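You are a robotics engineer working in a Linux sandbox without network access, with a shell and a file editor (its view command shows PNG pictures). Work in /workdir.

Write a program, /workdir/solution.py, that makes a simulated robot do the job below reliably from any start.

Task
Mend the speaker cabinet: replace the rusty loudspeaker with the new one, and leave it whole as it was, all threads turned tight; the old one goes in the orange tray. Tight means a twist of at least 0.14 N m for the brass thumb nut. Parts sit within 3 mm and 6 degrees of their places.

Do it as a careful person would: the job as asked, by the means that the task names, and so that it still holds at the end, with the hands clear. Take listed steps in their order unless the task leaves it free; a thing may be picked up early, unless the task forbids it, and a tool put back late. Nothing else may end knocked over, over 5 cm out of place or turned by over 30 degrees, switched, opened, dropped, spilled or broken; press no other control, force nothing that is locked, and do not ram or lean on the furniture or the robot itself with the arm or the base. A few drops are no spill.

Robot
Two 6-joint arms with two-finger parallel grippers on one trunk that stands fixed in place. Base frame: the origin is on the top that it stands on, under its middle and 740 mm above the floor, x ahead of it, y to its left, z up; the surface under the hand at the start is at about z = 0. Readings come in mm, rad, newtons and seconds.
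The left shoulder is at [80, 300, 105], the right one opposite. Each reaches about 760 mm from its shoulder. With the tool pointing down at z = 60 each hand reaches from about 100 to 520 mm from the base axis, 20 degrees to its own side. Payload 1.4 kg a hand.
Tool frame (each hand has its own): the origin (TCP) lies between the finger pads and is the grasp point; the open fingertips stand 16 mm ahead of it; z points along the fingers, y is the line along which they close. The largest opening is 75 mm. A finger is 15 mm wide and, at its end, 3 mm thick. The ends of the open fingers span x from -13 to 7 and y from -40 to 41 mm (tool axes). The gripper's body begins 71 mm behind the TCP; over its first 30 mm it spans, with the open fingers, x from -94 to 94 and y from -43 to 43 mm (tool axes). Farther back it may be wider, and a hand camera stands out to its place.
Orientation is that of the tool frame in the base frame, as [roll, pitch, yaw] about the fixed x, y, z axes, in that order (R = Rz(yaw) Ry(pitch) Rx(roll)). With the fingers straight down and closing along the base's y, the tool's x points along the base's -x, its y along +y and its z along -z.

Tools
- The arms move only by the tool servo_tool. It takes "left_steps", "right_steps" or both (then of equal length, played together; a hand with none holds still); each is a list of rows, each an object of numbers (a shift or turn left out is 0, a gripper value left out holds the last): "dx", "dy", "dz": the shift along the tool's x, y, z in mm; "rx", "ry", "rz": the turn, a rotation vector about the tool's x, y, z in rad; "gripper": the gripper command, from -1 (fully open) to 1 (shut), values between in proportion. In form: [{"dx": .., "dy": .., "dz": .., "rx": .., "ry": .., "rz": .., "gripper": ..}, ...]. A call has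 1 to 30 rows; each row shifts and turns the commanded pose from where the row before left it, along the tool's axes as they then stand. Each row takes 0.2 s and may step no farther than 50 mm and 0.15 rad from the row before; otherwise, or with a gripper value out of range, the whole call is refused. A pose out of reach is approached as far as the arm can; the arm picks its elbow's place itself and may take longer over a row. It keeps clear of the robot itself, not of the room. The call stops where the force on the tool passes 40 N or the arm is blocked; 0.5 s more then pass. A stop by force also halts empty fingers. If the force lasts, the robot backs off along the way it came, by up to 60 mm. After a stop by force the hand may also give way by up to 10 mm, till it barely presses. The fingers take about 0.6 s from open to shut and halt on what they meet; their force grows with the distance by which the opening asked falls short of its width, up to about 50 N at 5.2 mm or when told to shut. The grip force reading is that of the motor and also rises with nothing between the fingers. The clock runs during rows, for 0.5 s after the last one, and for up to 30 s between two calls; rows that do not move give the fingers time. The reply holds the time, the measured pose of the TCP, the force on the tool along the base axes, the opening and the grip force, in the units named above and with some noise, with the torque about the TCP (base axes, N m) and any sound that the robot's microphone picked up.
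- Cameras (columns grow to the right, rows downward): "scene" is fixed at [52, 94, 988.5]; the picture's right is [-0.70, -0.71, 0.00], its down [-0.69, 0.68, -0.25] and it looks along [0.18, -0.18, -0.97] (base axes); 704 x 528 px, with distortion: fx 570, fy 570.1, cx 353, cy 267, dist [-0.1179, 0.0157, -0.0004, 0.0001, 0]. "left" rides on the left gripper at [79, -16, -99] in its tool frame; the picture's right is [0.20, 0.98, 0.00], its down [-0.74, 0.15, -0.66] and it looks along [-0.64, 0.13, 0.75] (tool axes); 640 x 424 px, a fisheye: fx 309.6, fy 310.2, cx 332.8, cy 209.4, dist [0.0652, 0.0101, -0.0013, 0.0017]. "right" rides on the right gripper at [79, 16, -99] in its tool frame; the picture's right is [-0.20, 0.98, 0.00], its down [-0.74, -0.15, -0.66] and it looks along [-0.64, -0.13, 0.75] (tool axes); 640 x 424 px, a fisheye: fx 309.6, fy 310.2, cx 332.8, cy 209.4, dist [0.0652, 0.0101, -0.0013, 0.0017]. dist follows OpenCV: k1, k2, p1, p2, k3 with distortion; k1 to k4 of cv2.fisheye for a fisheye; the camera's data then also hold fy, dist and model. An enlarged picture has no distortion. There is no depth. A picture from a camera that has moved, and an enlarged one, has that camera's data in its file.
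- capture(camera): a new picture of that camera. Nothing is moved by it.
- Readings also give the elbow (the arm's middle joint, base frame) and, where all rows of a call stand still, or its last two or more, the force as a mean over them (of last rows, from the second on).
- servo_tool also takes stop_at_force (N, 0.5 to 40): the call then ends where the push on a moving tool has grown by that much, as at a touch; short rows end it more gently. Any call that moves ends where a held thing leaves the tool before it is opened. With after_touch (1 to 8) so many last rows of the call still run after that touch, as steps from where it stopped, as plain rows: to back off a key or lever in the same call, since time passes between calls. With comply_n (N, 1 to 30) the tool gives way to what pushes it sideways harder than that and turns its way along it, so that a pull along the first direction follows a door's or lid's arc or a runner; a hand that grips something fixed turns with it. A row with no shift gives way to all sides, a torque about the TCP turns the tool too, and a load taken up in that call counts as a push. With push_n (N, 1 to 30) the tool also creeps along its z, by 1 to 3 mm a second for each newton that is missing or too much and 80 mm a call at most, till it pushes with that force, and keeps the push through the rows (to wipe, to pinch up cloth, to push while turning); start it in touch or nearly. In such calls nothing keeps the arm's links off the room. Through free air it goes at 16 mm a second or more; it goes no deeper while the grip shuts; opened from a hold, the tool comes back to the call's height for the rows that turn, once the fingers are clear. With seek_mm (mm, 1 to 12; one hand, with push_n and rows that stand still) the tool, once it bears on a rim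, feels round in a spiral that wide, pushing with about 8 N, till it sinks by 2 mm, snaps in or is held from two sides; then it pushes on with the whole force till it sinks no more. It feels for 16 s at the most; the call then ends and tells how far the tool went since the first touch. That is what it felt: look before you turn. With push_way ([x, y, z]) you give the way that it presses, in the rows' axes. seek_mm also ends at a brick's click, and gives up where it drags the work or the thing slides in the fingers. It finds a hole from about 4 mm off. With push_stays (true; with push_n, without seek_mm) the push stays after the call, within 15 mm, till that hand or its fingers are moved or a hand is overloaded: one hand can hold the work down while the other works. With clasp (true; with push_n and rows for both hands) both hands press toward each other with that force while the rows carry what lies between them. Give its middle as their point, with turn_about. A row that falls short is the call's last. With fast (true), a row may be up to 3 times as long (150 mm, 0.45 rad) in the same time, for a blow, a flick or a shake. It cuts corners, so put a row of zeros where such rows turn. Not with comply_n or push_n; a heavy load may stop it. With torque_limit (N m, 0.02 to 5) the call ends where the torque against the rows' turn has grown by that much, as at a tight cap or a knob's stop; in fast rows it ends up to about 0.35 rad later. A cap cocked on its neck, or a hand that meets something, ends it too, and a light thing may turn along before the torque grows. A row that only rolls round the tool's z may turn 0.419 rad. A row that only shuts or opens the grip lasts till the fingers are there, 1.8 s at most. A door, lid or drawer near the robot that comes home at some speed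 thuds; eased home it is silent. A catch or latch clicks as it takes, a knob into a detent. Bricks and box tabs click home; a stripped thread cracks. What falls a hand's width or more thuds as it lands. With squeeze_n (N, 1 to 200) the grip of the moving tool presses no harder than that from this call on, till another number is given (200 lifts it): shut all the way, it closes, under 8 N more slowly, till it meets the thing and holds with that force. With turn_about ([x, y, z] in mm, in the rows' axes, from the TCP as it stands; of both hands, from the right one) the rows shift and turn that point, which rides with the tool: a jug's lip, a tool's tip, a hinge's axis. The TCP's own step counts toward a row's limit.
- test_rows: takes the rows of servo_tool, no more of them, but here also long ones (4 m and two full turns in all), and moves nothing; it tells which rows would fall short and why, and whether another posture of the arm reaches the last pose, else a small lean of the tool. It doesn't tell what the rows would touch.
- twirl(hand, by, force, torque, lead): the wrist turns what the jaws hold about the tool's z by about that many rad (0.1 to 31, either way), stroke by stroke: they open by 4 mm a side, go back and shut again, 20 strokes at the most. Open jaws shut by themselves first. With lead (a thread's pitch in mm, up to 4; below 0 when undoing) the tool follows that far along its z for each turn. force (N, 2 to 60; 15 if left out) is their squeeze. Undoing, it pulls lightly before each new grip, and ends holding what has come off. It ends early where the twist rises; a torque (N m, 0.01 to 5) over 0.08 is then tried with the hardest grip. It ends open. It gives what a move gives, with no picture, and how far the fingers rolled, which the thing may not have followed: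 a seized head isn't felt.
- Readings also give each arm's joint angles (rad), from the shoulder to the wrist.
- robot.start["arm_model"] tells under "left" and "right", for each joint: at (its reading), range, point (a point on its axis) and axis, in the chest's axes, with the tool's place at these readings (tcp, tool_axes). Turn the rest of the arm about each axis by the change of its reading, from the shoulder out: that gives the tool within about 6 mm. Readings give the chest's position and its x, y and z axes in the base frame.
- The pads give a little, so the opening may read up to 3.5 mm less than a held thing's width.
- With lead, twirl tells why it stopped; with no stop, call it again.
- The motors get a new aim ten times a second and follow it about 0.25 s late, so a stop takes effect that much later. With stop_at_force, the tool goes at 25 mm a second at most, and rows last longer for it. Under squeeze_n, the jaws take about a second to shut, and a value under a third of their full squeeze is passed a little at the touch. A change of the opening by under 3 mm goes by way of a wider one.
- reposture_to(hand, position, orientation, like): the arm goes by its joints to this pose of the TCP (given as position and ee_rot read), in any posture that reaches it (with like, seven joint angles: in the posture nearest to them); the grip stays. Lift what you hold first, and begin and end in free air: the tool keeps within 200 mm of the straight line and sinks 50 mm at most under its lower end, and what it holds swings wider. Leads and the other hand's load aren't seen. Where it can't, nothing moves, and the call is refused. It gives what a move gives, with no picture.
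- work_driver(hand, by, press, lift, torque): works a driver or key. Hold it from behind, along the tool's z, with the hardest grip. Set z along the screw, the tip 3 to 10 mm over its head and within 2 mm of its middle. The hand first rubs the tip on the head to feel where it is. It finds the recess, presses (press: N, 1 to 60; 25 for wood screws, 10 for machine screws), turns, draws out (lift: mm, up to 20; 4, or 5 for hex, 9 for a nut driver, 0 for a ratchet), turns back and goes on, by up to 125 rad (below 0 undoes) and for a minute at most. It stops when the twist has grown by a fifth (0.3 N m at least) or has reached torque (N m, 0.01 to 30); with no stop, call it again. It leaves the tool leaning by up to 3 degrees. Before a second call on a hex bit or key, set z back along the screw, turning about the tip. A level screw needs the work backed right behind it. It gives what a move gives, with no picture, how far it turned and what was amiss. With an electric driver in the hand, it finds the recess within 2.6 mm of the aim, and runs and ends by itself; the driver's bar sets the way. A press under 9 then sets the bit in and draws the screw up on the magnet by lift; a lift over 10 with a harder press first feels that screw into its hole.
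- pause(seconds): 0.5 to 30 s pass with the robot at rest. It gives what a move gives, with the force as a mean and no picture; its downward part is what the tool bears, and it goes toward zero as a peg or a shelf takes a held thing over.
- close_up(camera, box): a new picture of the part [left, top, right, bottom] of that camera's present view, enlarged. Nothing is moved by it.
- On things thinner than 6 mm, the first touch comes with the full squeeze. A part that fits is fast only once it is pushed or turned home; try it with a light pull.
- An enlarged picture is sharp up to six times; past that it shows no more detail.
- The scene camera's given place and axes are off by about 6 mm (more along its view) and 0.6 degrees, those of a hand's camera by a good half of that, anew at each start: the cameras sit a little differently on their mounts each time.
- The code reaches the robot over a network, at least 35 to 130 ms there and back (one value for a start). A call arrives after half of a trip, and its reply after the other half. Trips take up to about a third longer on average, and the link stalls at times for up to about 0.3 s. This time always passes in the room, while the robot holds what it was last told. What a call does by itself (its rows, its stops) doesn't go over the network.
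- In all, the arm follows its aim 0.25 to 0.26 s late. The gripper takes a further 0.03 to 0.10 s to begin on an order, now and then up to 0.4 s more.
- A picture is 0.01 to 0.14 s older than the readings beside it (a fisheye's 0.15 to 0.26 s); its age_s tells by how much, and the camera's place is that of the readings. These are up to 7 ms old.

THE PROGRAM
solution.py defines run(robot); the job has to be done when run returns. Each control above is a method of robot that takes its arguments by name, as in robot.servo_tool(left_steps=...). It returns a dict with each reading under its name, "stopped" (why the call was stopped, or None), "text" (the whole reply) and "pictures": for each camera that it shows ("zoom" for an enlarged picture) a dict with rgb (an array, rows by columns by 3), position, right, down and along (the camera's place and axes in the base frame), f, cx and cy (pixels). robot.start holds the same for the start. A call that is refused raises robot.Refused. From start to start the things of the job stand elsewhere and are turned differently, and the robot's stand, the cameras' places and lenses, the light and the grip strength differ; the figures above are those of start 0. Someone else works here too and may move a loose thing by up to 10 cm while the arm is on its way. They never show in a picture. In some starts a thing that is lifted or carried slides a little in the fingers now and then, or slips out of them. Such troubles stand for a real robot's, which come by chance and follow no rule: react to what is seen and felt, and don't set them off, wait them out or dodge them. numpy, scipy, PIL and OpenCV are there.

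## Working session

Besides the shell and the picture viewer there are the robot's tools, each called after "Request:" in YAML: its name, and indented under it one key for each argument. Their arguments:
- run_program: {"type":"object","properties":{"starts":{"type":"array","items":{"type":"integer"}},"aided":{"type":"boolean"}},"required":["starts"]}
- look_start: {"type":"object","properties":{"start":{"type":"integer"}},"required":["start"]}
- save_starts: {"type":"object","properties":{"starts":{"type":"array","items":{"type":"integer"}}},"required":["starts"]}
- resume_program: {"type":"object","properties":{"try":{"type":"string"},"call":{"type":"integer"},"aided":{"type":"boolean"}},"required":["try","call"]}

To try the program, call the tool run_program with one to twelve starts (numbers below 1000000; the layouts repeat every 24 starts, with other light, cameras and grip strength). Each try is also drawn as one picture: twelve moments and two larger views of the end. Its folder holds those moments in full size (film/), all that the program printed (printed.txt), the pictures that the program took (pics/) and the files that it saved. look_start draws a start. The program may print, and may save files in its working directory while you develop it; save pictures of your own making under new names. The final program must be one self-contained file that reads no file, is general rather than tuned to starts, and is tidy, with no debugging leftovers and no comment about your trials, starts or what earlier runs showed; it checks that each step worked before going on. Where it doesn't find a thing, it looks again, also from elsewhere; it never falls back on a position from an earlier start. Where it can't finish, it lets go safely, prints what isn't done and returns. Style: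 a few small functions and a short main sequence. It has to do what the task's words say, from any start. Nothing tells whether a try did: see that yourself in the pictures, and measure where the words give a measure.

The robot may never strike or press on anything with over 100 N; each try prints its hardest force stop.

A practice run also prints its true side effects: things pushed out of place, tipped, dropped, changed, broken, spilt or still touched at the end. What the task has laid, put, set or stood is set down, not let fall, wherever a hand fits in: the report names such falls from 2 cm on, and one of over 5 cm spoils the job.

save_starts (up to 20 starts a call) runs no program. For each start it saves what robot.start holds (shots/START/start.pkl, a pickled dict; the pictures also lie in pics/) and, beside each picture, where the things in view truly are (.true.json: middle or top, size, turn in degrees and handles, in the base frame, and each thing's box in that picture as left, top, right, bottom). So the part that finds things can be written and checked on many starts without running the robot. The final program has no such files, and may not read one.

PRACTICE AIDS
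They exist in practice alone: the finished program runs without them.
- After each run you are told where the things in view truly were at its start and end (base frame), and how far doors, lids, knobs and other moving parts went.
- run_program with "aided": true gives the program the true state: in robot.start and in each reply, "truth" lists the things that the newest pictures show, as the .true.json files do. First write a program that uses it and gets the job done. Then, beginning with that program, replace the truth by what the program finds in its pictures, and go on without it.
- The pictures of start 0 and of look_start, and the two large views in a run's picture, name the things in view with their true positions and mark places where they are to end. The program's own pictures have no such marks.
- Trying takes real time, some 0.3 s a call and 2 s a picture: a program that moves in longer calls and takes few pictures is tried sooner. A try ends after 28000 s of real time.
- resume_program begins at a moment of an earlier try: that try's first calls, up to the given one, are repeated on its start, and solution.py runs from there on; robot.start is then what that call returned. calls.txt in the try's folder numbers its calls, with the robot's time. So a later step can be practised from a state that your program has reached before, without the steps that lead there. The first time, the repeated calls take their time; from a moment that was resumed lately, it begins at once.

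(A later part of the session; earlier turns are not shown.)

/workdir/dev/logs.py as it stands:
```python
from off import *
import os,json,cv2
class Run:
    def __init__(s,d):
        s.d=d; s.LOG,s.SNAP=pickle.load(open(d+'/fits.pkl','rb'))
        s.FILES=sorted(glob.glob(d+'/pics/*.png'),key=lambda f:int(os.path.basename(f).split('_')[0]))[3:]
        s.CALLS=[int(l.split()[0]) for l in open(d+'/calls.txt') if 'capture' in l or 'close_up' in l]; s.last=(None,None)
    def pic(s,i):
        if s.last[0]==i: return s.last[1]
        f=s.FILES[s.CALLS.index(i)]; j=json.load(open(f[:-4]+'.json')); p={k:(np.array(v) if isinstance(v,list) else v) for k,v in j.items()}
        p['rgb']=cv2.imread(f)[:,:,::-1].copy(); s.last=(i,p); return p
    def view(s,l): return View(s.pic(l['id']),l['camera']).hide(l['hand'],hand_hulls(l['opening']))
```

```bash
cd /workdir/dev; sed -n 1,430p job.py
```

```text
# ---------------------------------------------------------------- things

@dataclass(eq=False)
class Thing:
    name: str
    outline: Callable
    half: tuple             # its footprint is a box of these half sides,
    radius: float           # widened all round by this
    height: float
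    blocks: list            # what the hand must miss: x, y, half sides, radius and top of each prism
    cell: float             # the grid on which it is searched for
    sure: float             # the fit score at which it counts as seen
    contact: float = 0      # the pads take it at this height,
    depth: float = 0        # this far ahead of the TCP
    width: float = 0
    pose: np.ndarray = None
    astray: bool = False    # it may lie askew, and at any height

    def frame(self):
        return self.pose if self.astray else level(self.pose)

    def middle(self):
        return pose(self.height / 2 * UP)

    def distance(self, points):
        local = apply(inverse(self.pose), points)[..., :2]
        return np.linalg.norm(np.maximum(abs(local) - self.half, 0), axis=-1) - self.radius

    def covers(self, frame):
        return self.pose is not None and bool(self.distance(frame[:3, 3]) <= 0)

    def clearance(self, points):
        """How far the points keep from its blocks; being just over one counts for more than being beside it."""
        local, blocks = apply(inverse(self.frame()), points)[:, None], np.array(self.blocks)
        out = abs(local[..., :2] - blocks[:, :2]) - blocks[:, 2:4]
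        aside = np.linalg.norm(np.maximum(out, 0), axis=-1) + np.minimum(out.max(-1), 0) - blocks[:, 4]
        return np.maximum(aside, 3 * (local[..., 2] - blocks[:, 5]) + 9).min()

    def hull(self):
        rim = circle((0, 0, 0), 1, BRIGHT, 16)[:, :3]
        rim = (self.radius + 2) * rim + np.sign(rim) * (*self.half, 0)
        return np.vstack([rim, rim + self.height * UP])

    def lowest(self, frame):
        return apply(frame, self.hull())[:, 2].min()

    def stands(self, yaw=0.0):
        """Upright poses at the origin, turned finely enough for a search."""
        yaws = np.arange(0, 2 * np.pi, 2 * self.cell / max(self.half)) if any(self.half) else [0]
        return [flat((0, 0, 0), yaw + turn) for turn in yaws]

    def attitudes(self, cell):
        """Poses with its middle at the origin, in which it may have come to rest."""
        if any(self.half):
            tilts = [(0, 0, 0), (0, 0.15, 0), (0, 0.3, 0), (np.pi / 2, 0, 0)]
            turns = [stand @ pose(turn=tilt) for stand in self.stands() for tilt in tilts]
        else:
            step, most = 3.3 * cell / self.radius, np.pi if self.radius < self.height else 0.85
            turns = [turn @ pose(turn=(0, tilt, 0)) for tilt in np.linspace(0, most, int(most / step) + 2)
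                     for turn in turned((0, 0, 0), int(2 * np.pi * np.sin(tilt) / step) + 1)]
        return [turn @ inverse(self.middle()) for turn in turns]

    def across(self, grasp):
        return self.height if abs(grasp[2, 1]) > 0.7 else self.width

    def play(self):
        """How much wider than it the fingers open; less for a small thing down in the cabinet."""
        return 7.0 if self.radius < self.height and FLOOR / 2 < self.pose[2, 3] < 45 else PLAY

    def grasps(self, lean):
        """Hand poses in its frame that lean so far from the vertical, with the fingertips above what it rests on."""
        frame = self.frame()
        sides = [(turn, self.depth) for turn in turned(self.contact * UP, 2 if any(self.half) else 16)]
        faces = [(pose(self.height / 2 * UP, (turn, 0, 0)), 11.5) for turn in (-np.pi / 2, np.pi / 2) if self.height < self.width < 30]
        for (pinch, depth), x in product(sides + faces, set(np.linspace(-0.7, 0.7, 5) * self.half[0])):
            up = (frame @ pinch)[2]
            if abs(up[1]) < 0.72:
                grasp = pose((x, 0, 0)) @ pinch @ hanging((0, 0, 0), 0, lean + np.arctan2(-up[0], up[2])) @ pose((0, 0, -depth))
                tips = apply(frame @ grasp, finger_points(self.across(grasp) + self.play()))[:, 2].min()
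                rise = np.clip(self.lowest(frame) + 1.5 - tips, 0, 3)
                yield inverse(frame) @ pose(rise * way_out(frame @ grasp)) @ frame @ grasp


@dataclass
class Place:
    base: Thing             # what the place belongs to; None for the table
    poses: list             # equally good poses in the base's frame
    entry: float            # the height over them at which a thing is still clear
    aim: float              # how well it must be lined up there
    within: float           # how near it must end

    def frame(self):
        return np.eye(4) if self.base is None else self.base.frame()


def turned(place, count):
    return [flat(place, 2 * np.pi * k / count) for k in range(count)]


def level(frame, height=None):
    return flat((*frame[:2, 3], frame[2, 3] if height is None else height), yaw_of(frame))


FLOOR, BAR_SEAT, NUT_SEAT, THREAD_END, TRAY_FLOOR = 12.1, 49.3, 58.2, 63.2, 4.0
STUDS = (-60.0, 60.0)
CLEAR, PLAY = 84.0, 12.0
CABINET = [(0, 0, 0, 0, 52, 16.7), (80, 45, 13, 19, 0, 39)] + [
    block for s in (-1, 1) for block in ((0, 71 * s, 105, 4, 0, 32), (101 * s, 0, 4, 75, 0, 32), (60 * s, 0, 0, 0, 6, 49), (60 * s, 0, 0, 0, 3, 71))]
TRAY = [block for s in (-1, 1) for block in ((62 * s, 0, 2, 80, 0, 25), (0, 78 * s, 64, 2, 0, 25))]
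SPEAKER = [(0, 0, 0, 0, radius, top) for radius, top in ((46, 3), (38, 8), (30, 15), (22, 38))]
MIDDLE = np.array([250.0, -250.0])
REST = hanging((*MIDDLE, 150), 0, 0.1)
SURVEY = [((250, -330, 160), -0.4, 0.1), ((200, -230, 165), 0.5, 0.05), ((290, -250, 155), 0.1, 0.3)]
ROUND = [((-30, -40, 150), -0.4, 0.1), ((-30, 40, 155), 0.3, 0.25), ((0, 30, 115), 0.8, 0),
         ((0, -20, 115), 1.4, 0), ((0, 0, 115), -1.1, 0), ((20, -30, 110), 0, 0)]


# ---------------------------------------------------------------- looking about

class Bench:
    """What is known of the table and the things on it, and how the hand gets about among them."""

    def __init__(self, robot):
        self.arm = Arm(robot)
        self.cabinet = Thing("cabinet", cabinet_outline, (105, 75), 0, 71, CABINET, 4, 0.5)
        self.tray = Thing("tray", tray_outline, (64, 80), 0, 25, TRAY, 4, 0.62)
        self.bar = Thing("clamp bar", bar_outline, (71, 10), 0, 9, [(0, 0, 71, 10, 0, 9)], 2, 0.55, 6, 11.5, 20)
        self.nuts = [Thing("thumb nut", nut_outline, (0, 0), 11, 13, [(0, 0, 0, 0, 11, 13)], 1.5, 0.6, 8.4, 9.1, 21.5) for _ in STUDS]
        self.rusty = Thing("rusty loudspeaker", speaker_outline, (0, 0), 46, 38, SPEAKER, 2.5, 0.42, 28.5, 8.5, 43.5)
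        self.new = Thing("new loudspeaker", new_speaker_outline, (0, 0), 46, 38, SPEAKER, 2.5, 0.45, 28.5, 8.5, 43.5)
        self.things = [self.cabinet, self.tray, self.bar, self.rusty, self.new, *self.nuts]
        self.held = self.hold = self.dropped = self.green = None
        self.side, self.wall, self.gripped, self.failed = 0.0, -np.inf, 0.0, []
        self.bare, self.unknown = np.zeros(TABLE.shape[:2], bool), np.zeros(TABLE.shape[:2])

    def others(self, thing=None):
        return [t for t in self.things if t.pose is not None and t is not thing and t is not self.held]

    def floor(self, frame):
        return FLOOR if self.cabinet.covers(frame) else TRAY_FLOOR if self.tray.covers(frame) else 0.0

    def view(self):
        view = self.arm.view(self.arm.picture(), self.arm.joints())
        return view.hide(self.arm.hand() @ self.hold, [self.held.hull()]) if self.held else view

    def close_up(self, thing, frame):
        """An enlarged view round a pose of a thing."""
        arm = self.arm
        seen = inverse(arm.hand() @ arm.mount) @ frame
        pixels = project(arm.robot.start["pictures"]["right"], apply(seen, thing.outline(inverse(seen)[:3, 3])[:, :3]))
        box = np.clip(np.r_[pixels.min(0) - 65, pixels.max(0) + 65], (0, 0, 130, 130), (510, 294, 640, 424))
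        return arm.view(arm.picture(box), arm.joints())

    def map_table(self, view):
        """Note the bare table in a view; returns the cells in view that aren't bare."""
        tint, shown = view.tints()
        bare = shown & (abs(tint - self.green) < (0.075, 0.12)).all(-1)
        self.bare |= cv2.morphologyEx(np.uint8(bare), cv2.MORPH_OPEN, np.ones((3, 3))) > 0
        self.wall = TABLE[0, self.bare.sum(0) >= 8, 1].min(initial=MIDDLE[1])
        known = np.any([self.bare] + [thing.distance(TABLE) < 10 for thing in self.others() if not thing.astray], 0)
        self.unknown = CELL * cv2.distanceTransform(np.uint8(~known), cv2.DIST_L2, 5)
        return shown & ~bare

    def shun(self, thing):
        """Strike the table round a thing's pose from the free places."""
        self.bare &= thing.distance(TABLE) > 20

    def note(self, thing, frame, view):
        """Give a thing the pose in which it was seen; what lies in it goes along."""
        if thing is self.new:
            frame = frame @ flat((0, 0, 0), view.spoke_turn(frame))
        if thing is self.bar and frame[2, 2] < 0:
            frame = frame @ pose(thing.height * UP, (np.pi, 0, 0))
        if thing.pose is not None and thing in (self.bar, self.tray) and frame[:3, 0] @ thing.pose[:3, 0] < 0:
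            frame = frame @ flat((0, 0, 0), np.pi)
        if thing in (self.cabinet, self.tray):
            for part in [t for t in self.others(thing) if thing.covers(t.pose)]:
                part.pose = frame @ inverse(thing.pose) @ part.pose
        thing.pose = frame

    def possible(self, thing, frame):
        """Whether a thing can lie so: borne by something, and not where another of its shape is known to be."""
        foot = raised(frame @ thing.middle(), -thing.height / 2)
        if any(t.distance(foot[:3, 3]) < 0.6 * t.radius and t.height == thing.height for t in self.others(thing)):
            return False
        if thing is self.bar and self.cabinet.clearance(apply(frame, np.linspace((-45, 0, 4.5), (45, 0, 4.5), 16))) < 3:
            return False
        if thing is not self.cabinet and self.cabinet.covers(foot):
            return thing is not self.tray and FLOOR / 2 < foot[2, 3] < 75
        propped = thing.astray and any(t.distance(foot[:3, 3]) < thing.half[0] + thing.radius for t in self.others(thing))
        return -9 < foot[2, 3] < (50 if propped else self.floor(foot) + 9)

    def coloured(self, thing, frame, view):
        """Whether the tray would be orange at this pose, or a stray bar brass."""
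        if thing is not self.tray and not (thing is self.bar and thing.astray):
            return True
        tint, shown = view.tints(apply(frame, thing.outline(100 * UP)[None, :, :3] * (0.85, 0.75, 0.5)))
        over_red, over_blue = (tint[shown] - self.green).T
        right = over_red < -0.52 if thing is self.tray else (abs(over_red + 0.35 * over_blue + 0.18) < 0.07) & (over_blue > 0.1)
        return right.sum() > 0.5 * len(right)

    def rest(self, thing, frame):
        """The height at which an upright thing near this pose would rest."""
        if thing in (self.cabinet, self.tray):
            return 0.0
        levels = [self.floor(frame)] + [BAR_SEAT, NUT_SEAT, THREAD_END] * self.cabinet.covers(frame)
        return min(levels, key=lambda height: abs(height - frame[2, 3]))

    def spot(self, thing, view, span=130):
        """Whether the thing shows in the view, where it was or round about; it then gets its pose."""
        def fitted(guess, reach=14 if thing.cell > 2 else 9):
            rise, tilt = (0.1 if thing in self.nuts else 1.0, 0.004) if thing.width else (2.5, 0.02)
            doubt = [5, 5, rise, tilt, tilt, 0.05 if any(thing.half) else 1e-4]
            frame, score = fit([view], guess, thing.outline, doubt, reach, pose(turn=guess[:3, :3].T))
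            elsewhere, hidden = np.linalg.norm(gap(last, frame)[:2]) > 15, thing is self.tray and self.held is not None
            return frame, (score - 0.13 * elsewhere + 0.2 * hidden) * self.possible(thing, frame) * self.coloured(thing, frame, view)

        last = flat((*self.arm.hand()[:2, 3], 0)) if thing.pose is None else thing.pose
        rest = self.rest(thing, last)
        results = [fitted(level(last, rest), *reach) for reach in ((), (4,))]
        if best(results)[1] < thing.sure + 0.12 and span:
            for height in {rest, 0.0, FLOOR if thing.width else 0.0}:
                found = view.candidates(thing.outline, level(last, height)[:3, 3], span, thing.stands(yaw_of(last)), thing.cell)
                results += [fitted(guess) for guess, merit in found if merit > 0.55]
        frame, score = best(results)
        if score >= thing.sure:
            self.note(thing, frame, view)
        return score >= thing.sure

    def see(self, thing):
        """Look at a thing from here; returns how far it has moved. A stray one may be hidden by what it lies among."""
        before = thing.pose
        if thing.astray:
            if self.cabinet.covers(before):
                self.spot(self.cabinet, self.view(), 0)
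            view, doubt = self.close_up(thing, thing.pose), [3, 3, 3, 0.01, 0.01, 0.02 if any(thing.half) else 1e-4]
            frame, score = best(fit([view], thing.pose, thing.outline, doubt, reach, thing.middle()) for reach in (20, 9))
            if score > thing.sure:
                thing.pose = frame
        elif not self.spot(thing, self.view()):
            raise Upset("the %s isn't where it was" % thing.name)
        return np.linalg.norm(gap(before, thing.pose)[:2])

    def lookouts(self, thing):
        """Hand poses to look for a thing from: over its last place, round that, then over the whole table."""
        spots = [(self.arm.pivots[0, :2] + reach * np.array([np.cos(b), np.sin(b)]), 150, yaw)
                 for reach, yaw in ((230, 0), (170, 1.2), (330, 0), (170, -1.2)) for b in (-0.4, -1, 0.3, 0.9)]
        if thing.pose is not None:
            shifts = ((0, 0), (-70, 70), (-70, -70), (60, 70), (60, -70))
            spots = [(thing.pose[:2, 3] + shift, 140 if any(shift) else 115, -self.side) for shift in shifts] + spots
        for place, height, yaw in spots:
            for pull in np.arange(0, 1, 0.1):
                at = place + pull * (MIDDLE - place)
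                target = hanging((*at, height), self.arm.bearing(at) + yaw, 0.1) @ pose((35 * thing.astray, 0, 0))
                if self.room(target, 75) > 8:
                    yield target
                    break

    def look_from(self, target):
        self.travel(target)
        view = self.view()
        if self.cabinet.distance(target[:3, 3]) < 20:
            self.spot(self.cabinet, view)
        self.map_table(view)
        return view

    def find(self, thing):
        """Look for a thing until it is seen at rest from above."""
        self.move(self.clear(self.arm.hand()), 10)
        self.arm.grip(75)
        for _ in range(0 if thing.astray else 5):
            before = thing.pose
            if not any(self.spot(thing, self.look_from(target), 260 if count or before is None else 150)
                       for count, target in enumerate(self.lookouts(thing))):
                break
            if before is not None and np.linalg.norm(gap(before, thing.pose)[:2]) < 15:
                return
        if not (thing.width and self.hunt(thing)):
            raise Trouble("the %s wasn't found" % thing.name)

    def askew(self, thing, views, centre, span, cell, heights):
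        """Fits of a thing in any attitude near a place, the best first."""
        def fitted(guess, reach):
            doubt = [8, 8, 8, 0.2, 0.12, 0.05] if any(thing.half) else [8, 8, 8, 0.12, 0.12, 1e-4]
            frame, score = fit(views, guess, thing.outline, doubt, reach, thing.middle())
            score -= 0.12 * abs(frame[2, 1]) * (thing is self.bar)
            return frame, score * self.possible(thing, frame) * any(self.coloured(thing, frame, view) for view in views)

        frames = [raised(frame, height) for frame in thing.attitudes(cell) for height in heights]
        guesses = [level(thing.pose, height) for height in (0, FLOOR, BAR_SEAT, THREAD_END) if thing.pose is not None]
        for view in views:
            found = view.candidates(thing.outline, centre, span, frames, cell, 200)
            guesses += islice((guess for guess, _ in found if self.possible(thing, guess) and self.coloured(thing, guess, view)), 20)
        results = [best(fitted(guess, reach) for reach in (20, 9)) for guess in guesses]
        for _ in range(2):
            results = ranked(results)
            results[:6] = [best([result, fitted(result[0], 14)]) for result in results[:6]]
        return ranked(results)

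    def inspect(self, nut, sightings):
        """Look closely at the likeliest places of a nut; its hub side, with fewer clear edges, gets a bonus."""
        results = []
        for frame, score in sightings:
            if score > 0.45 and len(results) < 3 and all(np.linalg.norm(gap(frame, other)[:2]) > 15 for other, _ in results):
                fits = self.askew(nut, [self.close_up(nut, frame)], apply(frame, 6.5 * UP), 7, 0.9, [0])
                results.append(best((found, merit + 0.07 * (found[2, 2] < 0.5)) for found, merit in fits))
        return results or [(sightings[0][0], 0)]

    def hunt(self, thing):
        """Whether a thing that may lie askew is found, by pairs of views; a clear sighting ends the search sooner."""
        thing.astray, results = True, []
        for count, target in enumerate(self.lookouts(thing)):
            beside_it = pose((*np.copysign((30, 45), MIDDLE - target[:2, 3]), 0)) @ target
            views = [self.look_from(beside_it), self.look_from(target)]
            centre, heights = apply(target, (-35, 0, 0)) * (1, 1, 0), thing.height / 2 + np.array([0, 15, 32, 52])
            sightings = self.askew(thing, views, centre, 120, thing.cell, heights)
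            results.append((*best(self.inspect(thing, sightings) if thing in self.nuts else sightings), views[1]))
            frame, score, view = best(results)
            if score > max(0.76 - 0.04 * count, 0.6):
                self.note(thing, frame, view)
                rest = level(thing.pose, self.rest(thing, thing.pose))
                if thing.pose[2, 2] > 0.996 and abs(gap(rest, thing.pose)[2]) < 5:
                    thing.pose, thing.astray = rest, False
                return True
        return False

    def room(self, hand, opening, thing=None):
        """How far, in mm, a hand pose keeps from the joints' ends, the wall, the robot, unknown ground and the things."""
        arm = self.arm
        joints = arm.solve(hand, arm.true_at)
        if joints is None:
            return -100.0
        links = arm.chain(joints)
        body = np.vstack([apply(hand, BODY), apply(hand @ inverse(arm.read_at(joints)) @ links[3], arm.wrist)])
        points = np.vstack([body, apply(hand, finger_points(opening))])
        cells = np.clip(np.int32((body - TABLE[0, 0])[:, :2] / CELL), 0, np.array(self.bare.shape) - 1)
        elbow = apply(links[1], arm.pivots[2])
        gaps = [300 * arm.slack(joints), min(points[:, 1].min(), elbow[1] - 64) - self.wall, np.hypot(*points[:, :2].T).min() - 50,
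                np.maximum(np.hypot(*(points[:, :2] - arm.pivots[0, :2]).T) - 55, points[:, 2] - 160).min(),
                body[:, 2].min(), (0.6 * body[:, 2] + 20 - self.unknown[cells[:, 0], cells[:, 1]]).min()]
        return min(*gaps, *(t.clearance(points) for t in self.others(thing)), 25) - 2 * abs(joints[5] - self.side)

    def go(self, poses, **options):
        stopped = self.arm.follow(poses, **options)
        if self.held and self.arm.opening() < 0.65 * self.gripped:
            lost = self.dropped = self.held
            frame = self.arm.hand() @ self.hold
            self.held, lost.pose, lost.astray = None, level(frame, self.floor(frame)), True
            raise Upset("the %s slipped out of the fingers" % lost.name)
        return stopped

    def move(self, target, stride=25.0, **options):
        return self.go(between(self.arm.hand(), target, stride), **options)

    def clear(self, hand):
        """The pose straight above at which the hand and its load pass over everything."""
        lowest = self.held.lowest(hand @ self.hold) if self.held else hand[2, 3] - TIP - 2
        return raised(hand, max(CLEAR - lowest, 0))

    def route(self, start, end):
        """The roomiest way round the base, and the least room on it."""
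        def least(lead):
            return min(10, *(self.room(hand, self.arm.opening()) for hand in self.arm.arc(start, end, 60, 0.5, lead)))

        lead, room = best((lead, least(lead)) for lead in (1, 0.4, 2.5))
        return self.arm.arc(start, end, lead=lead), room

    def travel(self, target):
        """Go up, round the base and down to a pose at a clear height; by the table's middle if that is roomier."""
        hand, target, middle = self.arm.hand(), self.clear(target), self.clear(REST)
        way, room = self.route(self.clear(hand), target)
        if room < -5:
            (first, before), (second, after) = self.route(self.clear(hand), middle), self.route(middle, target)
            way = first + second if min(before, after) > room + 4 else way
        if self.go(between(hand, self.clear(hand), 15) + way + [target]):
            raise Upset("the arm was stopped on its way")

    def survey(self):
        """Learn how the hand camera sits and how the arm errs, with the cabinet as the gauge; map the table."""
        arm, cabinet, shots, zooms = self.arm, self.cabinet, [], []
        for stand in SURVEY:
            self.travel(hanging(*stand))
            shots.append((arm.picture(), arm.joints()))
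            zooms.append(View(arm.picture([220, 120, 460, 300]), arm.mount))
        hand, _ = search([View(pic, arm.mount) for pic, _ in shots], np.eye(4), finger_outline, [4, 4, 4, 0.004, 0.004, 0.004], 14, 4)
        hand, score = fit(zooms, hand, finger_outline, [2, 2, 2, 0.002, 0.002, 0.002], 6)
        if score < 0.5:
            raise Upset("the fingers don't show clearly")
        arm.mount = inverse(hand) @ arm.mount
        found = [fit([view], guess, cabinet_outline, [15, 15, 15, 0.06, 0.06, 0.08], 20) for view in (arm.view(*shot) for shot in shots)
                 for guess, _ in view.candidates(cabinet_outline, np.r_[MIDDLE + (60, 0), 0], 240, cabinet.stands(), cabinet.cell, 2)]
        frame, score = best(found)
        if score < 0.45:
            raise Upset("the cabinet doesn't show")
        centre, sightings = level(frame, 0)[:3, 3], []
        far = np.clip((np.hypot(*(centre - arm.pivots[0])[:2]) - 280) / 500, 0, 0.25)
        for shift, yaw, lean in ROUND:
            self.travel(hanging(centre + shift, arm.bearing(centre) + yaw, lean + far))
            shots.append((arm.picture(), arm.joints()))
            view = arm.view(*shots[-1])
            seen, score = best(search([view], frame @ turn, cabinet_outline, [15, 15, 15, 0.06, 0.06, 0.08], 28, 10)
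                               for turn in turned((0, 0, 0), 1 if sightings else 2))
            if score > 0.55:
                frame = seen
                sightings.append((arm.joints(), inverse(seen) @ arm.hand()))
        if len(sightings) < 5:
            raise Upset("the cabinet doesn't show clearly")
        frame, miss = arm.calibrate(sightings, frame)
        if miss > 3:
            raise Upset("the sightings of the cabinet disagree")
        cabinet.pose, self.rusty.pose, self.bar.pose = frame, raised(frame, FLOOR), raised(frame, BAR_SEAT)
        for nut, x in zip(self.nuts, STUDS):
            nut.pose = frame @ flat((x, 0, NUT_SEAT))
        views = [arm.view(*shot) for shot in shots]
        tint = np.vstack([tint[shown] for tint, shown in (view.tints() for view in views[:3])])
        self.green = np.median(tint[tint[:, 0] >= np.percentile(tint[:, 0], 80)], 0)
        for view in views:
            self.map_table(view)
        self.find(self.new)
        self.find(self.tray)

    def parking(self, thing):
        """A free place on the table, near the cabinet and within easy reach."""
        free = cv2.morphologyEx(np.uint8(self.bare), cv2.MORPH_CLOSE, np.ones((3, 3))) > 0
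        for other in self.others(thing):
            free &= other.distance(TABLE) > 0
        clearance = CELL * cv2.distanceTransform(np.pad(np.uint8(free), 1), cv2.DIST_L2, 5)[1:-1, 1:-1]
        reach, post, way = (np.linalg.norm(TABLE[..., :2] - place, axis=-1) for place in (self.arm.pivots[0, :2], 0, self.cabinet.pose[:2, 3]))
```

```bash
cd /workdir/dev; sed -n 431,830p job.py
```

```text
        cost = 0.04 * way + 0.4 * np.maximum(abs(reach - 260) - 85, 0) + np.maximum(170 - post, 0)
        cost += np.maximum(self.wall + 125 - TABLE[..., 1], 0)
        cost += 0.12 * any(thing.half) * (np.maximum(240 - reach, 0) + np.maximum(270 - post, 0))
        options = []
        for yaw in yaw_of(self.cabinet.pose) + np.array([0, -0.5, 0.5, -1, 1, 1.57] if any(thing.half) else [0]):
            spine = np.outer(np.linspace(-1, 1, 7), (np.cos(yaw), np.sin(yaw))) * thing.half[0] / CELL
            least = np.min([np.roll(clearance, np.int32(np.round(step)), (0, 1)) for step in spine], 0) - thing.radius - thing.half[1]
            merit = np.where(least > 12, np.minimum(least, 38) - cost, -np.inf)
            options.append((merit.max(), flat(TABLE[np.unravel_index(merit.argmax(), merit.shape)], yaw)))
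        merit, frame = max(options, key=lambda option: option[0])
        if merit < -60:
            raise Trouble("there is no free place for the %s" % thing.name)
        return Place(None, [frame @ turn for turn in turned((0, 0, 0), 2 if any(thing.half) else 8)], 8, 2.5, 15)


# ---------------------------------------------------------------- handling

def line_up(bench, anchor, relative, within):
    """Bring the hand to a pose in a thing's frame, moving and looking in turn."""
    arm = bench.arm
    for _ in range(8):
        if bench.move(anchor.frame() @ relative, 10, stop_at_force=18) or arm.push() > 20:
            arm.move(raised(arm.hand(), 8))
            raise Upset("something is in the way at the %s" % anchor.name)
        if bench.see(anchor) > 6:
            raise Upset("the %s has moved" % anchor.name)
        miss = gap(arm.hand(), anchor.frame() @ relative)
        if np.linalg.norm(miss[:3] * (1, 1, 0.5)) < within:
            return
    if np.linalg.norm(miss[:3]) > within + 2:
        raise Upset("the hand doesn't get to the %s" % anchor.name)


def approach(thing, frame, grasp):
    """The hand's poses for a thing carried high over a pose, and lying there."""
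    return raised(frame, max(CLEAR - thing.lowest(frame), 0)) @ grasp, frame @ grasp


def access(bench, thing, frame, grasp):
    """The hand's room with a thing at this pose, and on the way up from there."""
    high, low = (bench.room(hand, thing.across(grasp) + thing.play(), thing) for hand in approach(thing, frame, grasp))
    return min(high + 10, low)


def choose_grasp(bench, thing, place):
    """The grasp with the most room where the thing is and where it goes; failing that, one that rights it most."""
    plans, frame = [], thing.frame()
    for lean in (0, 0.1, 0.2, 0.3, 0.42, 0.55, -0.2, -0.4, 0.75, -0.6):
        options = []
        for grasp in thing.grasps(lean):
            hand, here = frame @ grasp, access(bench, thing, frame, grasp)
            failures = sum(abs(gap(hand, tried) / np.repeat((15, 0.3), 3)).max() < 1 for tried in bench.failed)
            merit = min(here, 15) + 0.01 * here + 2 * min(here - 5, 0) - 15 * skew(grasp) - 25 * abs(hand[2, 1]) - 6 * failures
            if here > -4:
                options.append(((grasp, here), merit))
        allowed = (option for option in ranked(options) if bench.arm.reaches(*approach(thing, frame, option[0][0])))
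        for (grasp, here), merit in islice(allowed, 3):
            there = max(access(bench, thing, place.frame() @ goal, grasp) for goal in place.poses)
            plans.append((grasp, merit - np.clip(min(here, 15) - there, 0, 25)))
        if plans and best(plans)[1] > 13 - 15 * lean and not thing.astray:
            break
    return best(plans)[0] if plans else None


def swivel(bench, bar):
    """Turn a bar that can't be taken as it lies, by shutting the fingers on it at an angle."""
    arm, frame = bench.arm, bar.frame()
    grasps = [flat(grasp[:3, 3], turn) @ pose(turn=grasp[:3, :3])
              for turn in (-0.55, 0.55) for lean in (0, -0.3, 0.3) for grasp in bar.grasps(lean)]
    options = [(grasp, min(bench.room(hand, 55, bar) for hand in approach(bar, frame, grasp)) - 5 * skew(grasp)) for grasp in grasps]
    grasp = next((grasp for grasp, room in ranked(options) if room > 0 and arm.reaches(*approach(bar, frame, grasp))), None)
    if grasp is not None:
        arm.grip(55)
        bench.travel(frame @ grasp)
        line_up(bench, bar, raised(grasp, 18), 2)
        line_up(bench, bar, grasp, 2)
        arm.grip(0, squeeze_n=20)
        arm.grip(40)


def close_on(arm, thing, width, squeeze):
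    arm.grip(0, squeeze_n=squeeze)
    if abs(arm.opening() - width + 0.5) > 3:
        arm.grip(width + thing.play())
        raise Upset("the %s isn't well between the fingers" % thing.name)


def pick(bench, thing, grasp):
    arm = bench.arm
    arm.grip(thing.across(grasp) + thing.play())
    bench.failed.append(thing.frame() @ grasp)
    bench.travel(thing.frame() @ grasp)
    if bench.see(thing) > 10:
        raise Upset("the %s has moved" % thing.name)
    way = way_out(thing.frame() @ grasp) @ thing.frame()[:3, :3]
    line_up(bench, thing, pose(way * (thing.height + 7 + 8 * thing.astray)) @ grasp, 2)
    line_up(bench, thing, grasp, 1)
    hold = inverse(arm.hand()) @ thing.frame()
    close_on(arm, thing, thing.across(grasp), 45)
    bench.held, bench.gripped = thing, arm.opening()
    bench.hold = pose((0, inverse(grasp)[1, 3] - hold[1, 3], 0)) @ hold
    start, inside = arm.hand(), bench.cabinet.covers(thing.pose)
    seated = inverse(bench.cabinet.pose) @ start
    for rise in (9, 27):
        stuck = bench.move(raised(start, rise), 3, stop_at_force=16) or arm.push() < -11
        if inside:
            bench.spot(bench.cabinet, bench.view(), 0)
        if stuck or gap(bench.cabinet.pose @ seated, arm.hand())[2] < rise - (5.5 if thing in bench.nuts else 9.5):
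            lower(bench, start)
            let_go(bench)
            raise Upset("the %s doesn't come up" % thing.name)
    bench.failed.pop()


def check_hold(bench):
    """Whether the thing shows in the fingers; notes how it sits there."""
    thing, hand, results = bench.held, bench.arm.hand(), []
    view, axes = bench.close_up(thing, hand @ bench.hold), inverse(bench.hold) @ pose((0, 0, thing.depth))
    for x, z, tilt in [(0, 0, 0), (0, 4, 0), (4, 0, 0), (-4, 0, 0), (0, 0, 0.15), (0, 0, -0.15), (0, 8, 0), (0, 0, 0.35), (0, 0, -0.35)]:
        guess = hand @ bench.hold @ axes @ pose((x, 0, z), (0, tilt, 0)) @ inverse(axes)
        results.append(fit([view], guess, thing.outline, [3, 0.3, 3, 0.003, 0.06, 0.006], 20, axes))
        if results[-1][1] > thing.sure + 0.15:
            break
    frame, score = best(results)
    if score > thing.sure - 0.1:
        bench.hold = inverse(hand) @ frame
    return score > thing.sure - 0.1


def lower(bench, target):
    """Go down toward a pose in small steps until the load is taken off the hand."""
    arm, pushes = bench.arm, []
    for height in np.arange(arm.hand()[2, 3] - target[2, 3] - 3, -10, -3):
        bench.move(raised(target, height), 2.5)
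        pushes.append(arm.push())
        if arm.hand()[2, 3] - target[2, 3] - height > 5.5 or pushes[-1] > min(np.median(pushes), 2) + 6.5:
            return


def let_go(bench):
    """Ease off, open and rise."""
    arm, thing = bench.arm, bench.held
    thing.pose, bench.held, bench.dropped = arm.hand() @ bench.hold, None, None
    thing.astray = thing.pose[2, 2] < 0.99
    for _ in range(6):
        arm.move(raised(arm.hand(), 1.2))
        if arm.push() < 5:
            break
    arm.grip(bench.gripped + PLAY)
    arm.move(pose(way_out(arm.hand()) * (thing.height + 10 + 8 * thing.astray)) @ arm.hand(), 8)


def choose_goal(bench, place):
    """The held thing's pose at a place, or None; on the table it may stay tilted, to tip over by itself."""
    thing, grasp, options = bench.held, inverse(bench.hold), []
    x, y, z = grasp[2, :3]
    for most in (0.3, 0.55, 0.75) if place.base is None else [np.inf]:
        lean, roll = np.clip((np.arctan2(-x, -z) * (abs(y) < 0.9), np.arcsin(y)), -0.8 * most, (most, 0.8 * most))
        up = grasp[:3, :3] @ (-np.sin(lean) * np.cos(roll), np.sin(roll), -np.cos(lean) * np.cos(roll))
        tilt = pose(turn=np.cross(up, UP) / np.sinc(np.arccos(min(up[2], 1)) / np.pi))
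        for goal in place.poses:
            goal = goal @ raised(tilt, -thing.lowest(tilt))
            room = access(bench, thing, place.frame() @ goal, grasp)
            if room > -6:
                options.append((goal, min(room, 8) + 0.1 * room - 15 * np.linalg.norm(turn_of(tilt))))
    return next((goal for goal, _ in ranked(options) if bench.arm.reaches(*approach(thing, place.frame() @ goal, grasp))), None)


def carry(bench, place):
    """Take the held thing to over a place and see that it can go there; returns its goal in the place's frame."""
    thing = bench.held
    bench.move(bench.clear(bench.arm.hand()), 10)
    check_hold(bench)
    goal = choose_goal(bench, place)
    if place.base is None:
        thing.pose = place.poses[0]
        if goal is not None:
            bench.travel(goal @ inverse(bench.hold))
        if goal is None or (bench.map_table(bench.view()) & (thing.distance(TABLE) < 10)).sum() > 12:
            bench.shun(thing)
            raise Upset("the place for the %s isn't free" % thing.name)
    elif goal is None or skew(inverse(bench.hold)) > 0.62:
        put(bench, bench.parking(thing))
        raise Upset("the %s has to be taken anew" % thing.name)
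    else:
        bench.travel(place.frame() @ goal @ inverse(bench.hold))
        if bench.see(place.base) > 10:
            bench.travel(place.frame() @ goal @ inverse(bench.hold))
    return goal


def put(bench, place):
    """Set the held thing down at a place; where it stays too high, lift it and try a little to the side."""
    arm, thing, goal = bench.arm, bench.held, carry(bench, place)
    for x, y in [(0, 0), (0, 0), (1.2, 0), (-1.2, 0), (0, 1.2), (0, -1.2)]:
        if not check_hold(bench) and place.base is not None:
            raise Upset("the %s doesn't show in the fingers" % thing.name)
        relative = pose((x, y, 0)) @ goal @ inverse(bench.hold)
        if place.base is None:
            bench.move(raised(relative, place.entry + 6), 15, stop_at_force=18)
        else:
            line_up(bench, place.base, raised(relative, max(place.entry, 76 - goal[2, 3]) + 3), 2)
            line_up(bench, place.base, raised(relative, place.entry), place.aim)
        lower(bench, place.frame() @ relative)
        if place.base is not None:
            bench.spot(place.base, bench.view(), 0)
        if gap(place.frame() @ relative, arm.hand())[2] < min(place.within, 6):
            return let_go(bench)
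        bench.move(raised(arm.hand(), place.entry + 3), 5)
        if place.base is None:
            bench.shun(thing)
            break
    raise Upset("the %s doesn't go into its place" % thing.name)


def arrived(thing, place):
    miss = gap(place.frame() @ place.poses[0], thing.pose)
    return np.linalg.norm(miss[:2]) < place.within and miss[2] < 5 and not thing.astray


def bring(bench, thing, place):
    """Take a thing to a place and see that it is there."""
    if bench.held is not thing:
        bench.find(thing)
        if arrived(thing, place) and bench.dropped is not thing:
            return
        grasp = choose_grasp(bench, thing, place)
        if grasp is None:
            if thing is bench.bar and not bench.cabinet.covers(thing.pose):
                swivel(bench, thing)
            raise Upset("there is no room to take the %s" % thing.name)
        pick(bench, thing, grasp)
    put(bench, place)
    if place.base is not None:
        bench.spot(place.base, bench.view())
    if thing.astray or not (bench.spot(thing, bench.view()) and arrived(thing, place)):
        thing.astray = True
        raise Upset("the %s doesn't sit in its place" % thing.name)


def park(bench, thing):
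    bring(bench, thing, bench.parking(thing))


# ---------------------------------------------------------------- the thumb nuts

PITCH, SWEEP, HOLD = 0.8, 1.4, 19.0


def on_stud(bench, x, height, angle):
    """The hand's pose, in the cabinet's frame, for a nut at this height; `angle` counts from the arm's bearing."""
    frame = bench.cabinet.pose
    return hanging((x, 0, max(height, NUT_SEAT - 1) + HOLD), bench.arm.bearing(apply(frame, (x, 0, 0))) - yaw_of(frame) + angle)


def nut_height(bench, nut, x):
    """See the cabinet and the nut on its stud; returns how high the nut stands."""
    view = bench.view()
    if not bench.spot(bench.cabinet, view):
        raise Upset("the cabinet isn't where it was")
    frame = bench.cabinet.pose
    guess = frame @ flat((x, 0, (inverse(frame) @ nut.pose)[2, 3]))
    found, score = fit([view], guess, nut_outline, [0.6, 0.6, 3, 0.003, 0.003, 1e-4], 9)
    if score < nut.sure - 0.1:
        raise Upset("the thumb nut doesn't show on its stud")
    nut.pose = found
    return (inverse(frame) @ found)[2, 3]


def take_nut(bench, nut, x, angle, squeeze):
    """Swing the open hand round to an angle, well above the bar, and grip the nut there; returns the nut's height."""
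    arm, cabinet = bench.arm, bench.cabinet
    height = (inverse(cabinet.pose) @ nut.pose)[2, 3]
    arm.grip(34)
    if np.linalg.norm(gap(arm.hand(), raised(nut.pose, HOLD))[:3]) > 9:
        bench.travel(cabinet.pose @ on_stud(bench, x, height, angle))
        line_up(bench, cabinet, on_stud(bench, x, height + 22, angle), 1.5)
    target = cabinet.frame() @ on_stud(bench, x, height + 4, angle)
    start = raised(arm.hand(), max(gap(arm.hand(), target)[2], 0))
    arm.follow([start] + arm.arc(start, target, 8, 0.35), fast=True)
    height = nut_height(bench, nut, x)
    if np.linalg.norm(gap(arm.hand(), nut.pose)[:2]) > 8:
        raise Upset("the hand has strayed from the thumb nut")
    for _ in range(4):
        target = cabinet.frame() @ on_stud(bench, x, height, angle)
        if np.linalg.norm(gap(arm.hand(), target)[:3] * (1, 1, 0.6)) < 0.9:
            break
        arm.move(target)
    close_on(arm, nut, nut.width, squeeze)
    return height


def stroke(bench, x, start, end, rise, **options):
    arm, frame = bench.arm, bench.cabinet.frame()
    height = (inverse(frame) @ arm.hand())[2, 3] - HOLD
    return arm.follow(arm.arc(frame @ on_stud(bench, x, height, start), frame @ on_stud(bench, x, height + rise, end), 8, 0.28), fast=True, **options)


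def unscrew(bench, nut, x):
    """Turn a nut up to the thread's end, and some strokes more."""
    for count in range(max(round((THREAD_END - nut.pose[2, 3]) / PITCH * np.pi / SWEEP) + 3, 6)):
        take_nut(bench, nut, x, -SWEEP, 50 if count % 4 == 0 else 30)
        stroke(bench, x, -SWEEP, SWEEP, 2.5)
    bench.arm.grip(34)


def tighten(bench, nut, x, drag):
    """Turn on slowly, reading the twist; returns the most that the nut bore beyond the wrist's own drag."""
    arm, twists = bench.arm, [0, 0]
    take_nut(bench, nut, x, SWEEP, 50)
    frame = bench.cabinet.frame()
    height = (inverse(frame) @ arm.hand())[2, 3] - HOLD
    for angle in SWEEP - 0.05 * np.arange(1, 26):
        arm.move(frame @ on_stud(bench, x, height, angle))
        twists.append(arm.twist() - drag)
        if np.mean(twists[-3:]) > 0.24:
            break
    return np.convolve(twists, np.ones(3) / 3).max()


def screw_down(bench, nut, x):
    heights, drags = [], [0.07]
    while len(heights) < 13 or len(heights) < 30 and np.mean(heights[-3:]) < np.mean(heights[:3]) - 1.2:
        heights.append(take_nut(bench, nut, x, SWEEP, 30))
        if not stroke(bench, x, SWEEP, -SWEEP, -1.5, torque_limit=0.12):
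            drags.append(bench.arm.twist())
        elif (heights[-1] < NUT_SEAT + 2.5 or len(heights) > 13) and tighten(bench, nut, x, np.median(drags)) > 0.19:
            bench.arm.grip(34)
            return
    park(bench, nut)
    raise Upset("a thumb nut doesn't run down its thread")


def stud(bench, x):
    return Place(bench.cabinet, turned((x, 0, THREAD_END), 8), 10.5, 0.5, 4)


def take_off(bench, nut, x):
    if bench.held is not nut:
        bench.find(nut)
        if arrived(nut, stud(bench, x)):
            unscrew(bench, nut, x)
    park(bench, nut)


def put_on(bench, nut, x):
    bring(bench, nut, stud(bench, x))
    screw_down(bench, nut, x)


# ---------------------------------------------------------------- the job

def persist(bench, step, *args):
    """Do a step, beginning it again after each upset, with the wrist turned another way."""
    for attempt, side in enumerate((0, 0, 0.8, -0.8, 0.4, -0.4, 1.2, -1.2, 0, 0.8, -0.8, 0)):
        bench.side = side
        try:
            if bench.held and attempt % 3 == 0:
                park(bench, bench.held)
            return step(bench, *args)
        except Upset as upset:
            print("Starting over:", upset)
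    raise Trouble("it failed again and again")


def withdraw(bench):
    """Set down what is still held, on a free place or else straight below, and take the hand away."""
    arm = bench.arm
    with suppress(Trouble, arm.robot.Refused):
        if bench.held:
            put(bench, bench.parking(bench.held))
    with suppress(Trouble, arm.robot.Refused):
        if bench.held:
            lower(bench, raised(arm.hand(), -bench.held.lowest(arm.hand() @ bench.hold)))
            let_go(bench)
        arm.grip(arm.opening() + PLAY)
        bench.travel(REST)


def run(robot):
    bench = Bench(robot)
    cabinet, nuts = bench.cabinet, list(zip(bench.nuts, STUDS))
    steps = [("look the table over", Bench.survey),
             *[("take off a thumb nut", take_off, *pair) for pair in nuts],
             ("take off the clamp bar", park, bench.bar),
             ("put the rusty loudspeaker in the tray", bring, bench.rusty, Place(bench.tray, turned(TRAY_FLOOR * UP, 8), 10, 2.5, 14)),
             ("seat the new loudspeaker", bring, bench.new, Place(cabinet, turned(FLOOR * UP, 6), 9, 0.8, 2.5)),
             ("put the clamp bar on", bring, bench.bar, Place(cabinet, turned(BAR_SEAT * UP, 1), 24.5, 0.6, 2.5)),
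             *[("screw a thumb nut tight", put_on, *pair) for pair in nuts]]
    try:
        while steps:
            persist(bench, *steps[0][1:])
            steps.pop(0)
    except Exception as trouble:
        print("Stopped: %s. Not done: %s." % (trouble, "; ".join(step[0] for step in steps)))
    withdraw(bench)
```

```bash
cd /workdir/dev; cat hook.py; cat o20.py; cat smoke.py
```

```text
# ================================================================ DEV ONLY
import pickle, sys, time, functools, traceback
np.set_printoptions(precision=2, suppress=True, linewidth=220)
OUT = open('trace.txt', 'w'); LOG = []; STATE = {}; DEPTH = [0]; NPIC = [0]
def say(*a):
    r = STATE['bench'].arm.reply if 'bench' in STATE else {'t': 0}
    print('%6.1f %4d' % (r['t'], STATE.get('n', 0)), ' ' * DEPTH[0], *a, file=OUT, flush=True)
def short(a):
    if isinstance(a, Thing): return a.name.split()[0 if 'loud' in a.name else -1]
    if isinstance(a, (float, np.floating)): return round(float(a), 2)
    if isinstance(a, (int, str, bool)) or a is None: return a
    if isinstance(a, np.ndarray) and a.shape == (4, 4): return np.round(np.r_[a[:3, 3], np.degrees(yaw_of(a))], 1)
    if isinstance(a, Place): return 'Place%s' % short(a.poses[0])
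    return ''
def traced(f, enter=True, extra=None):
    @functools.wraps(f)
    def g(*a, **k):
        if enter: say('>', f.__name__, *[short(x) for x in a[1:]])
        DEPTH[0] += 1
        try: r = f(*a, **k)
        except Exception as e:
            DEPTH[0] -= 1; say('!', f.__name__, e); raise
        DEPTH[0] -= 1
        if extra or not enter: say('<', f.__name__, *[short(x) for x in a[1:]], '=', short(r), extra(*a, r=r, **k) if extra else '')
        return r
    return g
def true_of(thing):
    T = [t for t in STATE.get('truth', []) if thing.name in t['name'] and 'centre' in t]
    if not T or thing.pose is None: return ''
    t = min(T, key=lambda t: np.hypot(*(thing.pose[:2, 3] - t['centre'][:2])))
    return 'true %s %s tilt %s' % (t['centre'], t['yaw'], t['tilt'])
_fit = fit; FITS = []
def fit(views, guess, outline, *a, **k):
    f, s = _fit(views, guess, outline, *a, **k); FITS.append((outline.__name__, f, s))
    if len(views) == 1 and 'id' in views[0].pic: LOG.append(dict(id=views[0].pic['id'], camera=views[0].camera, hand=views[0].camera @ inverse(STATE['bench'].arm.mount), opening=STATE['bench'].arm.opening(), outline=outline.__name__, guess=guess, frame=f, score=s))
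    return f, s
def scores():
    s = [round(float(f[2]), 2) for f in FITS]; FITS.clear(); return s[:12]
def force(b): r = b.arm.reply; return 'F %s Mz %s w %s %s' % (r['right_force'], r['right_moment'][2], r['right_gripper_width'], (r['stopped'] or '')[:70])
class Spy:
    def __init__(self, robot): self.r = robot; self.start = robot.start; self.Refused = robot.Refused
    def __getattr__(self, n):
        def call(**k):
            r = getattr(self.r, n)(**k); STATE['n'] = STATE.get('n', 0) + 1
            if 'truth' in r and r['truth']: STATE['truth'] = r['truth']
            for p in r.get('pictures', {}).values(): p['id'] = STATE['n']
            if n == 'test_rows' and 'fall short' in r['text']: say('?', r['text'][28:110])
            if n == 'servo_tool':
                extra = [l for l in r['text'].split('\n') if not l.startswith(('left', 'right_', 'chest', 't:', 'right joints allow', 'stops so far'))]
                if extra and 'torque grew' not in extra[0]: say('*', extra, r['right_force'])
                STATE['fmax'] = max(STATE.get('fmax', 0), np.linalg.norm(r['right_force']))
            return r
        return call
_init = Bench.__init__
def init(self, robot): _init(self, robot); STATE['bench'] = self
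Bench.__init__ = init
Bench.spot = traced(Bench.spot, False, lambda b, t, *a, r: '%s %s %s' % (scores(), short(t.pose), true_of(t)))
Bench.find = traced(Bench.find); Bench.survey = traced(Bench.survey, True, lambda b, r: 'wall %s green %s' % (b.wall, b.green))
Bench.travel = traced(Bench.travel, False, lambda b, t, r: '%s %s' % (gap(b.arm.hand(), b.clear(t))[:3], max(scores(), default='') if b.green is None else ''))
Arm.calibrate = traced(Arm.calibrate, False, lambda a, *x, r: '%s %s %s miss %.2f mount %s %s' % (np.degrees(a.errors[:6]), a.errors[6:9], short(r[0]), r[1], a.mount[:3, 3] - MOUNT_PLACE, scores()))
Bench.parking = traced(Bench.parking, False)
line_up = traced(line_up, False, lambda b, an, rel, w, r: gap(b.arm.hand(), an.frame() @ rel) * [1, 1, 1, 57, 57, 57])
choose_grasp = traced(choose_grasp, False, lambda b, t, p, r: '' if r is None else 'skew %.2f hand z %s y %s room %.0f' % (skew(r), (t.frame() @ r)[:3, 2], (t.frame() @ r)[:3, 1], access(b, t, t.frame(), r)))
choose_goal = traced(choose_goal, False, lambda b, p, r: '' if r is None else 'tilt %.2f room %.0f' % (np.arccos(min(r[2, 2], 1)), access(b, b.held, p.frame() @ r, inverse(b.hold))))
Bench.hunt = traced(Bench.hunt, True, lambda b, t, r: '%s tilt %.0f astray %s %s' % (short(t.pose), np.degrees(np.arccos(min(t.pose[2, 2], 1))), t.astray, true_of(t)))
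_askew = Bench.askew
def askew(self, thing, views, *a):
    t0 = time.process_time(); r = _askew(self, thing, views, *a); FITS.clear()
    say('askew', [v.pic['id'] for v in views], ['%s %.0f %.2f' % (f[:3, 3].round(), np.degrees(np.arccos(min(f[2, 2], 1))), m) for f, m in r[:2]], 'cpu %.1f' % (time.process_time() - t0)); return r
Bench.askew = askew
check_hold = traced(check_hold, False, lambda b, r: '%s %s tilt %s' % (scores(), b.hold[:3, 3], np.degrees(b.hold[:2, 2])))
swivel = traced(swivel); pick = traced(pick, True, lambda b, *a, r: force(b)); put = traced(put); let_go = traced(let_go)
_lower = lower
def lower(bench, target):
    L = []; m = bench.move
    def mv(t, *a, **k): m(t, *a, **k); L.append('%s%s' % (np.round(gap(target, bench.arm.hand())[:3], 1), bench.arm.push()))
    bench.move = mv
    try: _lower(bench, target)
    finally: del bench.move; say('lower', *L)
take_nut = traced(take_nut, False, lambda b, n, x, a, s, r: '%s %s %s %s' % (scores(), (inverse(b.cabinet.pose) @ b.arm.hand())[:3, 3], short(b.cabinet.pose), true_of(n)))
stroke = traced(stroke, False, lambda b, *a, r, **k: force(b))
_tighten = tighten
def tighten(bench, nut, x, drag):
    L = []; t = bench.arm.twist
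    bench.arm.twist = lambda: (L.append(t()), L[-1])[1]
    try: return _tighten(bench, nut, x, drag)
    finally: del bench.arm.twist; say('tighten', drag, L)
_persist = persist
def persist(bench, step, *a):
    say('=====', step.__name__, *[short(x) for x in a]); SNAP.append((STATE.get('n', 0), step.__name__, snapshot(bench)))
    return _persist(bench, step, *a)
SNAP = []
def snapshot(b): return dict(errors=b.arm.errors, mount=b.arm.mount, poses=[t.pose for t in b.things], astray=[t.astray for t in b.things], bare=b.bare.copy(), wall=b.wall, green=b.green)
_spot = Bench.spot
def spot(self, thing, view, *a):
    quiet = sys._getframe(1).f_code.co_name == 'nut_height'
    return (_spot.__wrapped__ if quiet else _spot)(self, thing, view, *a)
Bench.spot = spot
_run = run
def run(robot):
    t0 = time.time()
    try: _run(Spy(robot))
    except Exception: say(traceback.format_exc()); print(traceback.format_exc()[-600:])
    finally:
        say('end fmax', STATE.get('fmax'), 'real', round(time.time() - t0), 'cpu', round(time.process_time()))
        pickle.dump((LOG, SNAP), open('fits.pkl', 'wb'))
from logs import *
import sys
for d in sorted(glob.glob('/workdir/runs/03[02]_*')):
    LOG,SNAP=pickle.load(open(d+'/fits.pkl','rb'))
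    out=[]
    for l in LOG:
        if l['outline']=='nut_outline' and abs(l['opening']-34)<1.5 and 66<l['hand'][2,3]<88 and l['guess'][2,3]>50:
            e=l['hand'][:3,3]-l['frame'][:3,3]-[0,0,17.5]
            out.append((l['id'],e))
    E=np.array([e for _,e in out]); n=np.linalg.norm(E[:,:2],axis=1)
    print(d[-12:],len(E),'xy pct',np.percentile(n,[50,90,100]).round(1),'z',np.percentile(E[:,2],[0,50,100]).round(1),[(out[k][0],E[k].round(1).tolist()) for k in np.where(n>3.5)[0]][:6])
import runpy,os,sys
sys.path.insert(0,'/workdir/dev')
from r1 import load_start
r,T=load_start(0)
class R:
    start=r.start
    class Refused(Exception): pass
    def servo_tool(s,**k): raise KeyboardInterrupt
os.makedirs('/tmp/smoke',exist_ok=True); os.chdir('/tmp/smoke')
try: runpy.run_path('/workdir/solution.py')['run'](R())
except KeyboardInterrupt: print('reached first call')
```

```bash
cd /workdir/dev; cp core.py core_v8.py; cp job.py job_v8.py
python3 - <<'E'
s=open('job.py').read()
old="    for x, z, tilt in [(0, 0, 0), (0, 4, 0), (4, 0, 0), (-4, 0, 0), (0, 0, 0.15), (0, 0, -0.15), (0, 8, 0), (0, 0, 0.35), (0, 0, -0.35)]:\n"
new="    slides, tilts = [(0, 0), (0, 4), (4, 0), (-4, 0), (0, 8)], [0.15, -0.15, 0.33, -0.33, 0.5, -0.5]\n    for x, z, tilt in [(*slide, 0) for slide in slides] + [(0, 0, tilt) for tilt in tilts]:\n"
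assert old in s
open('job.py','w').write(s.replace(old,new))
E
./mk core.py job.py hook.py; python3 smoke.py
```

```text
reached first call
```

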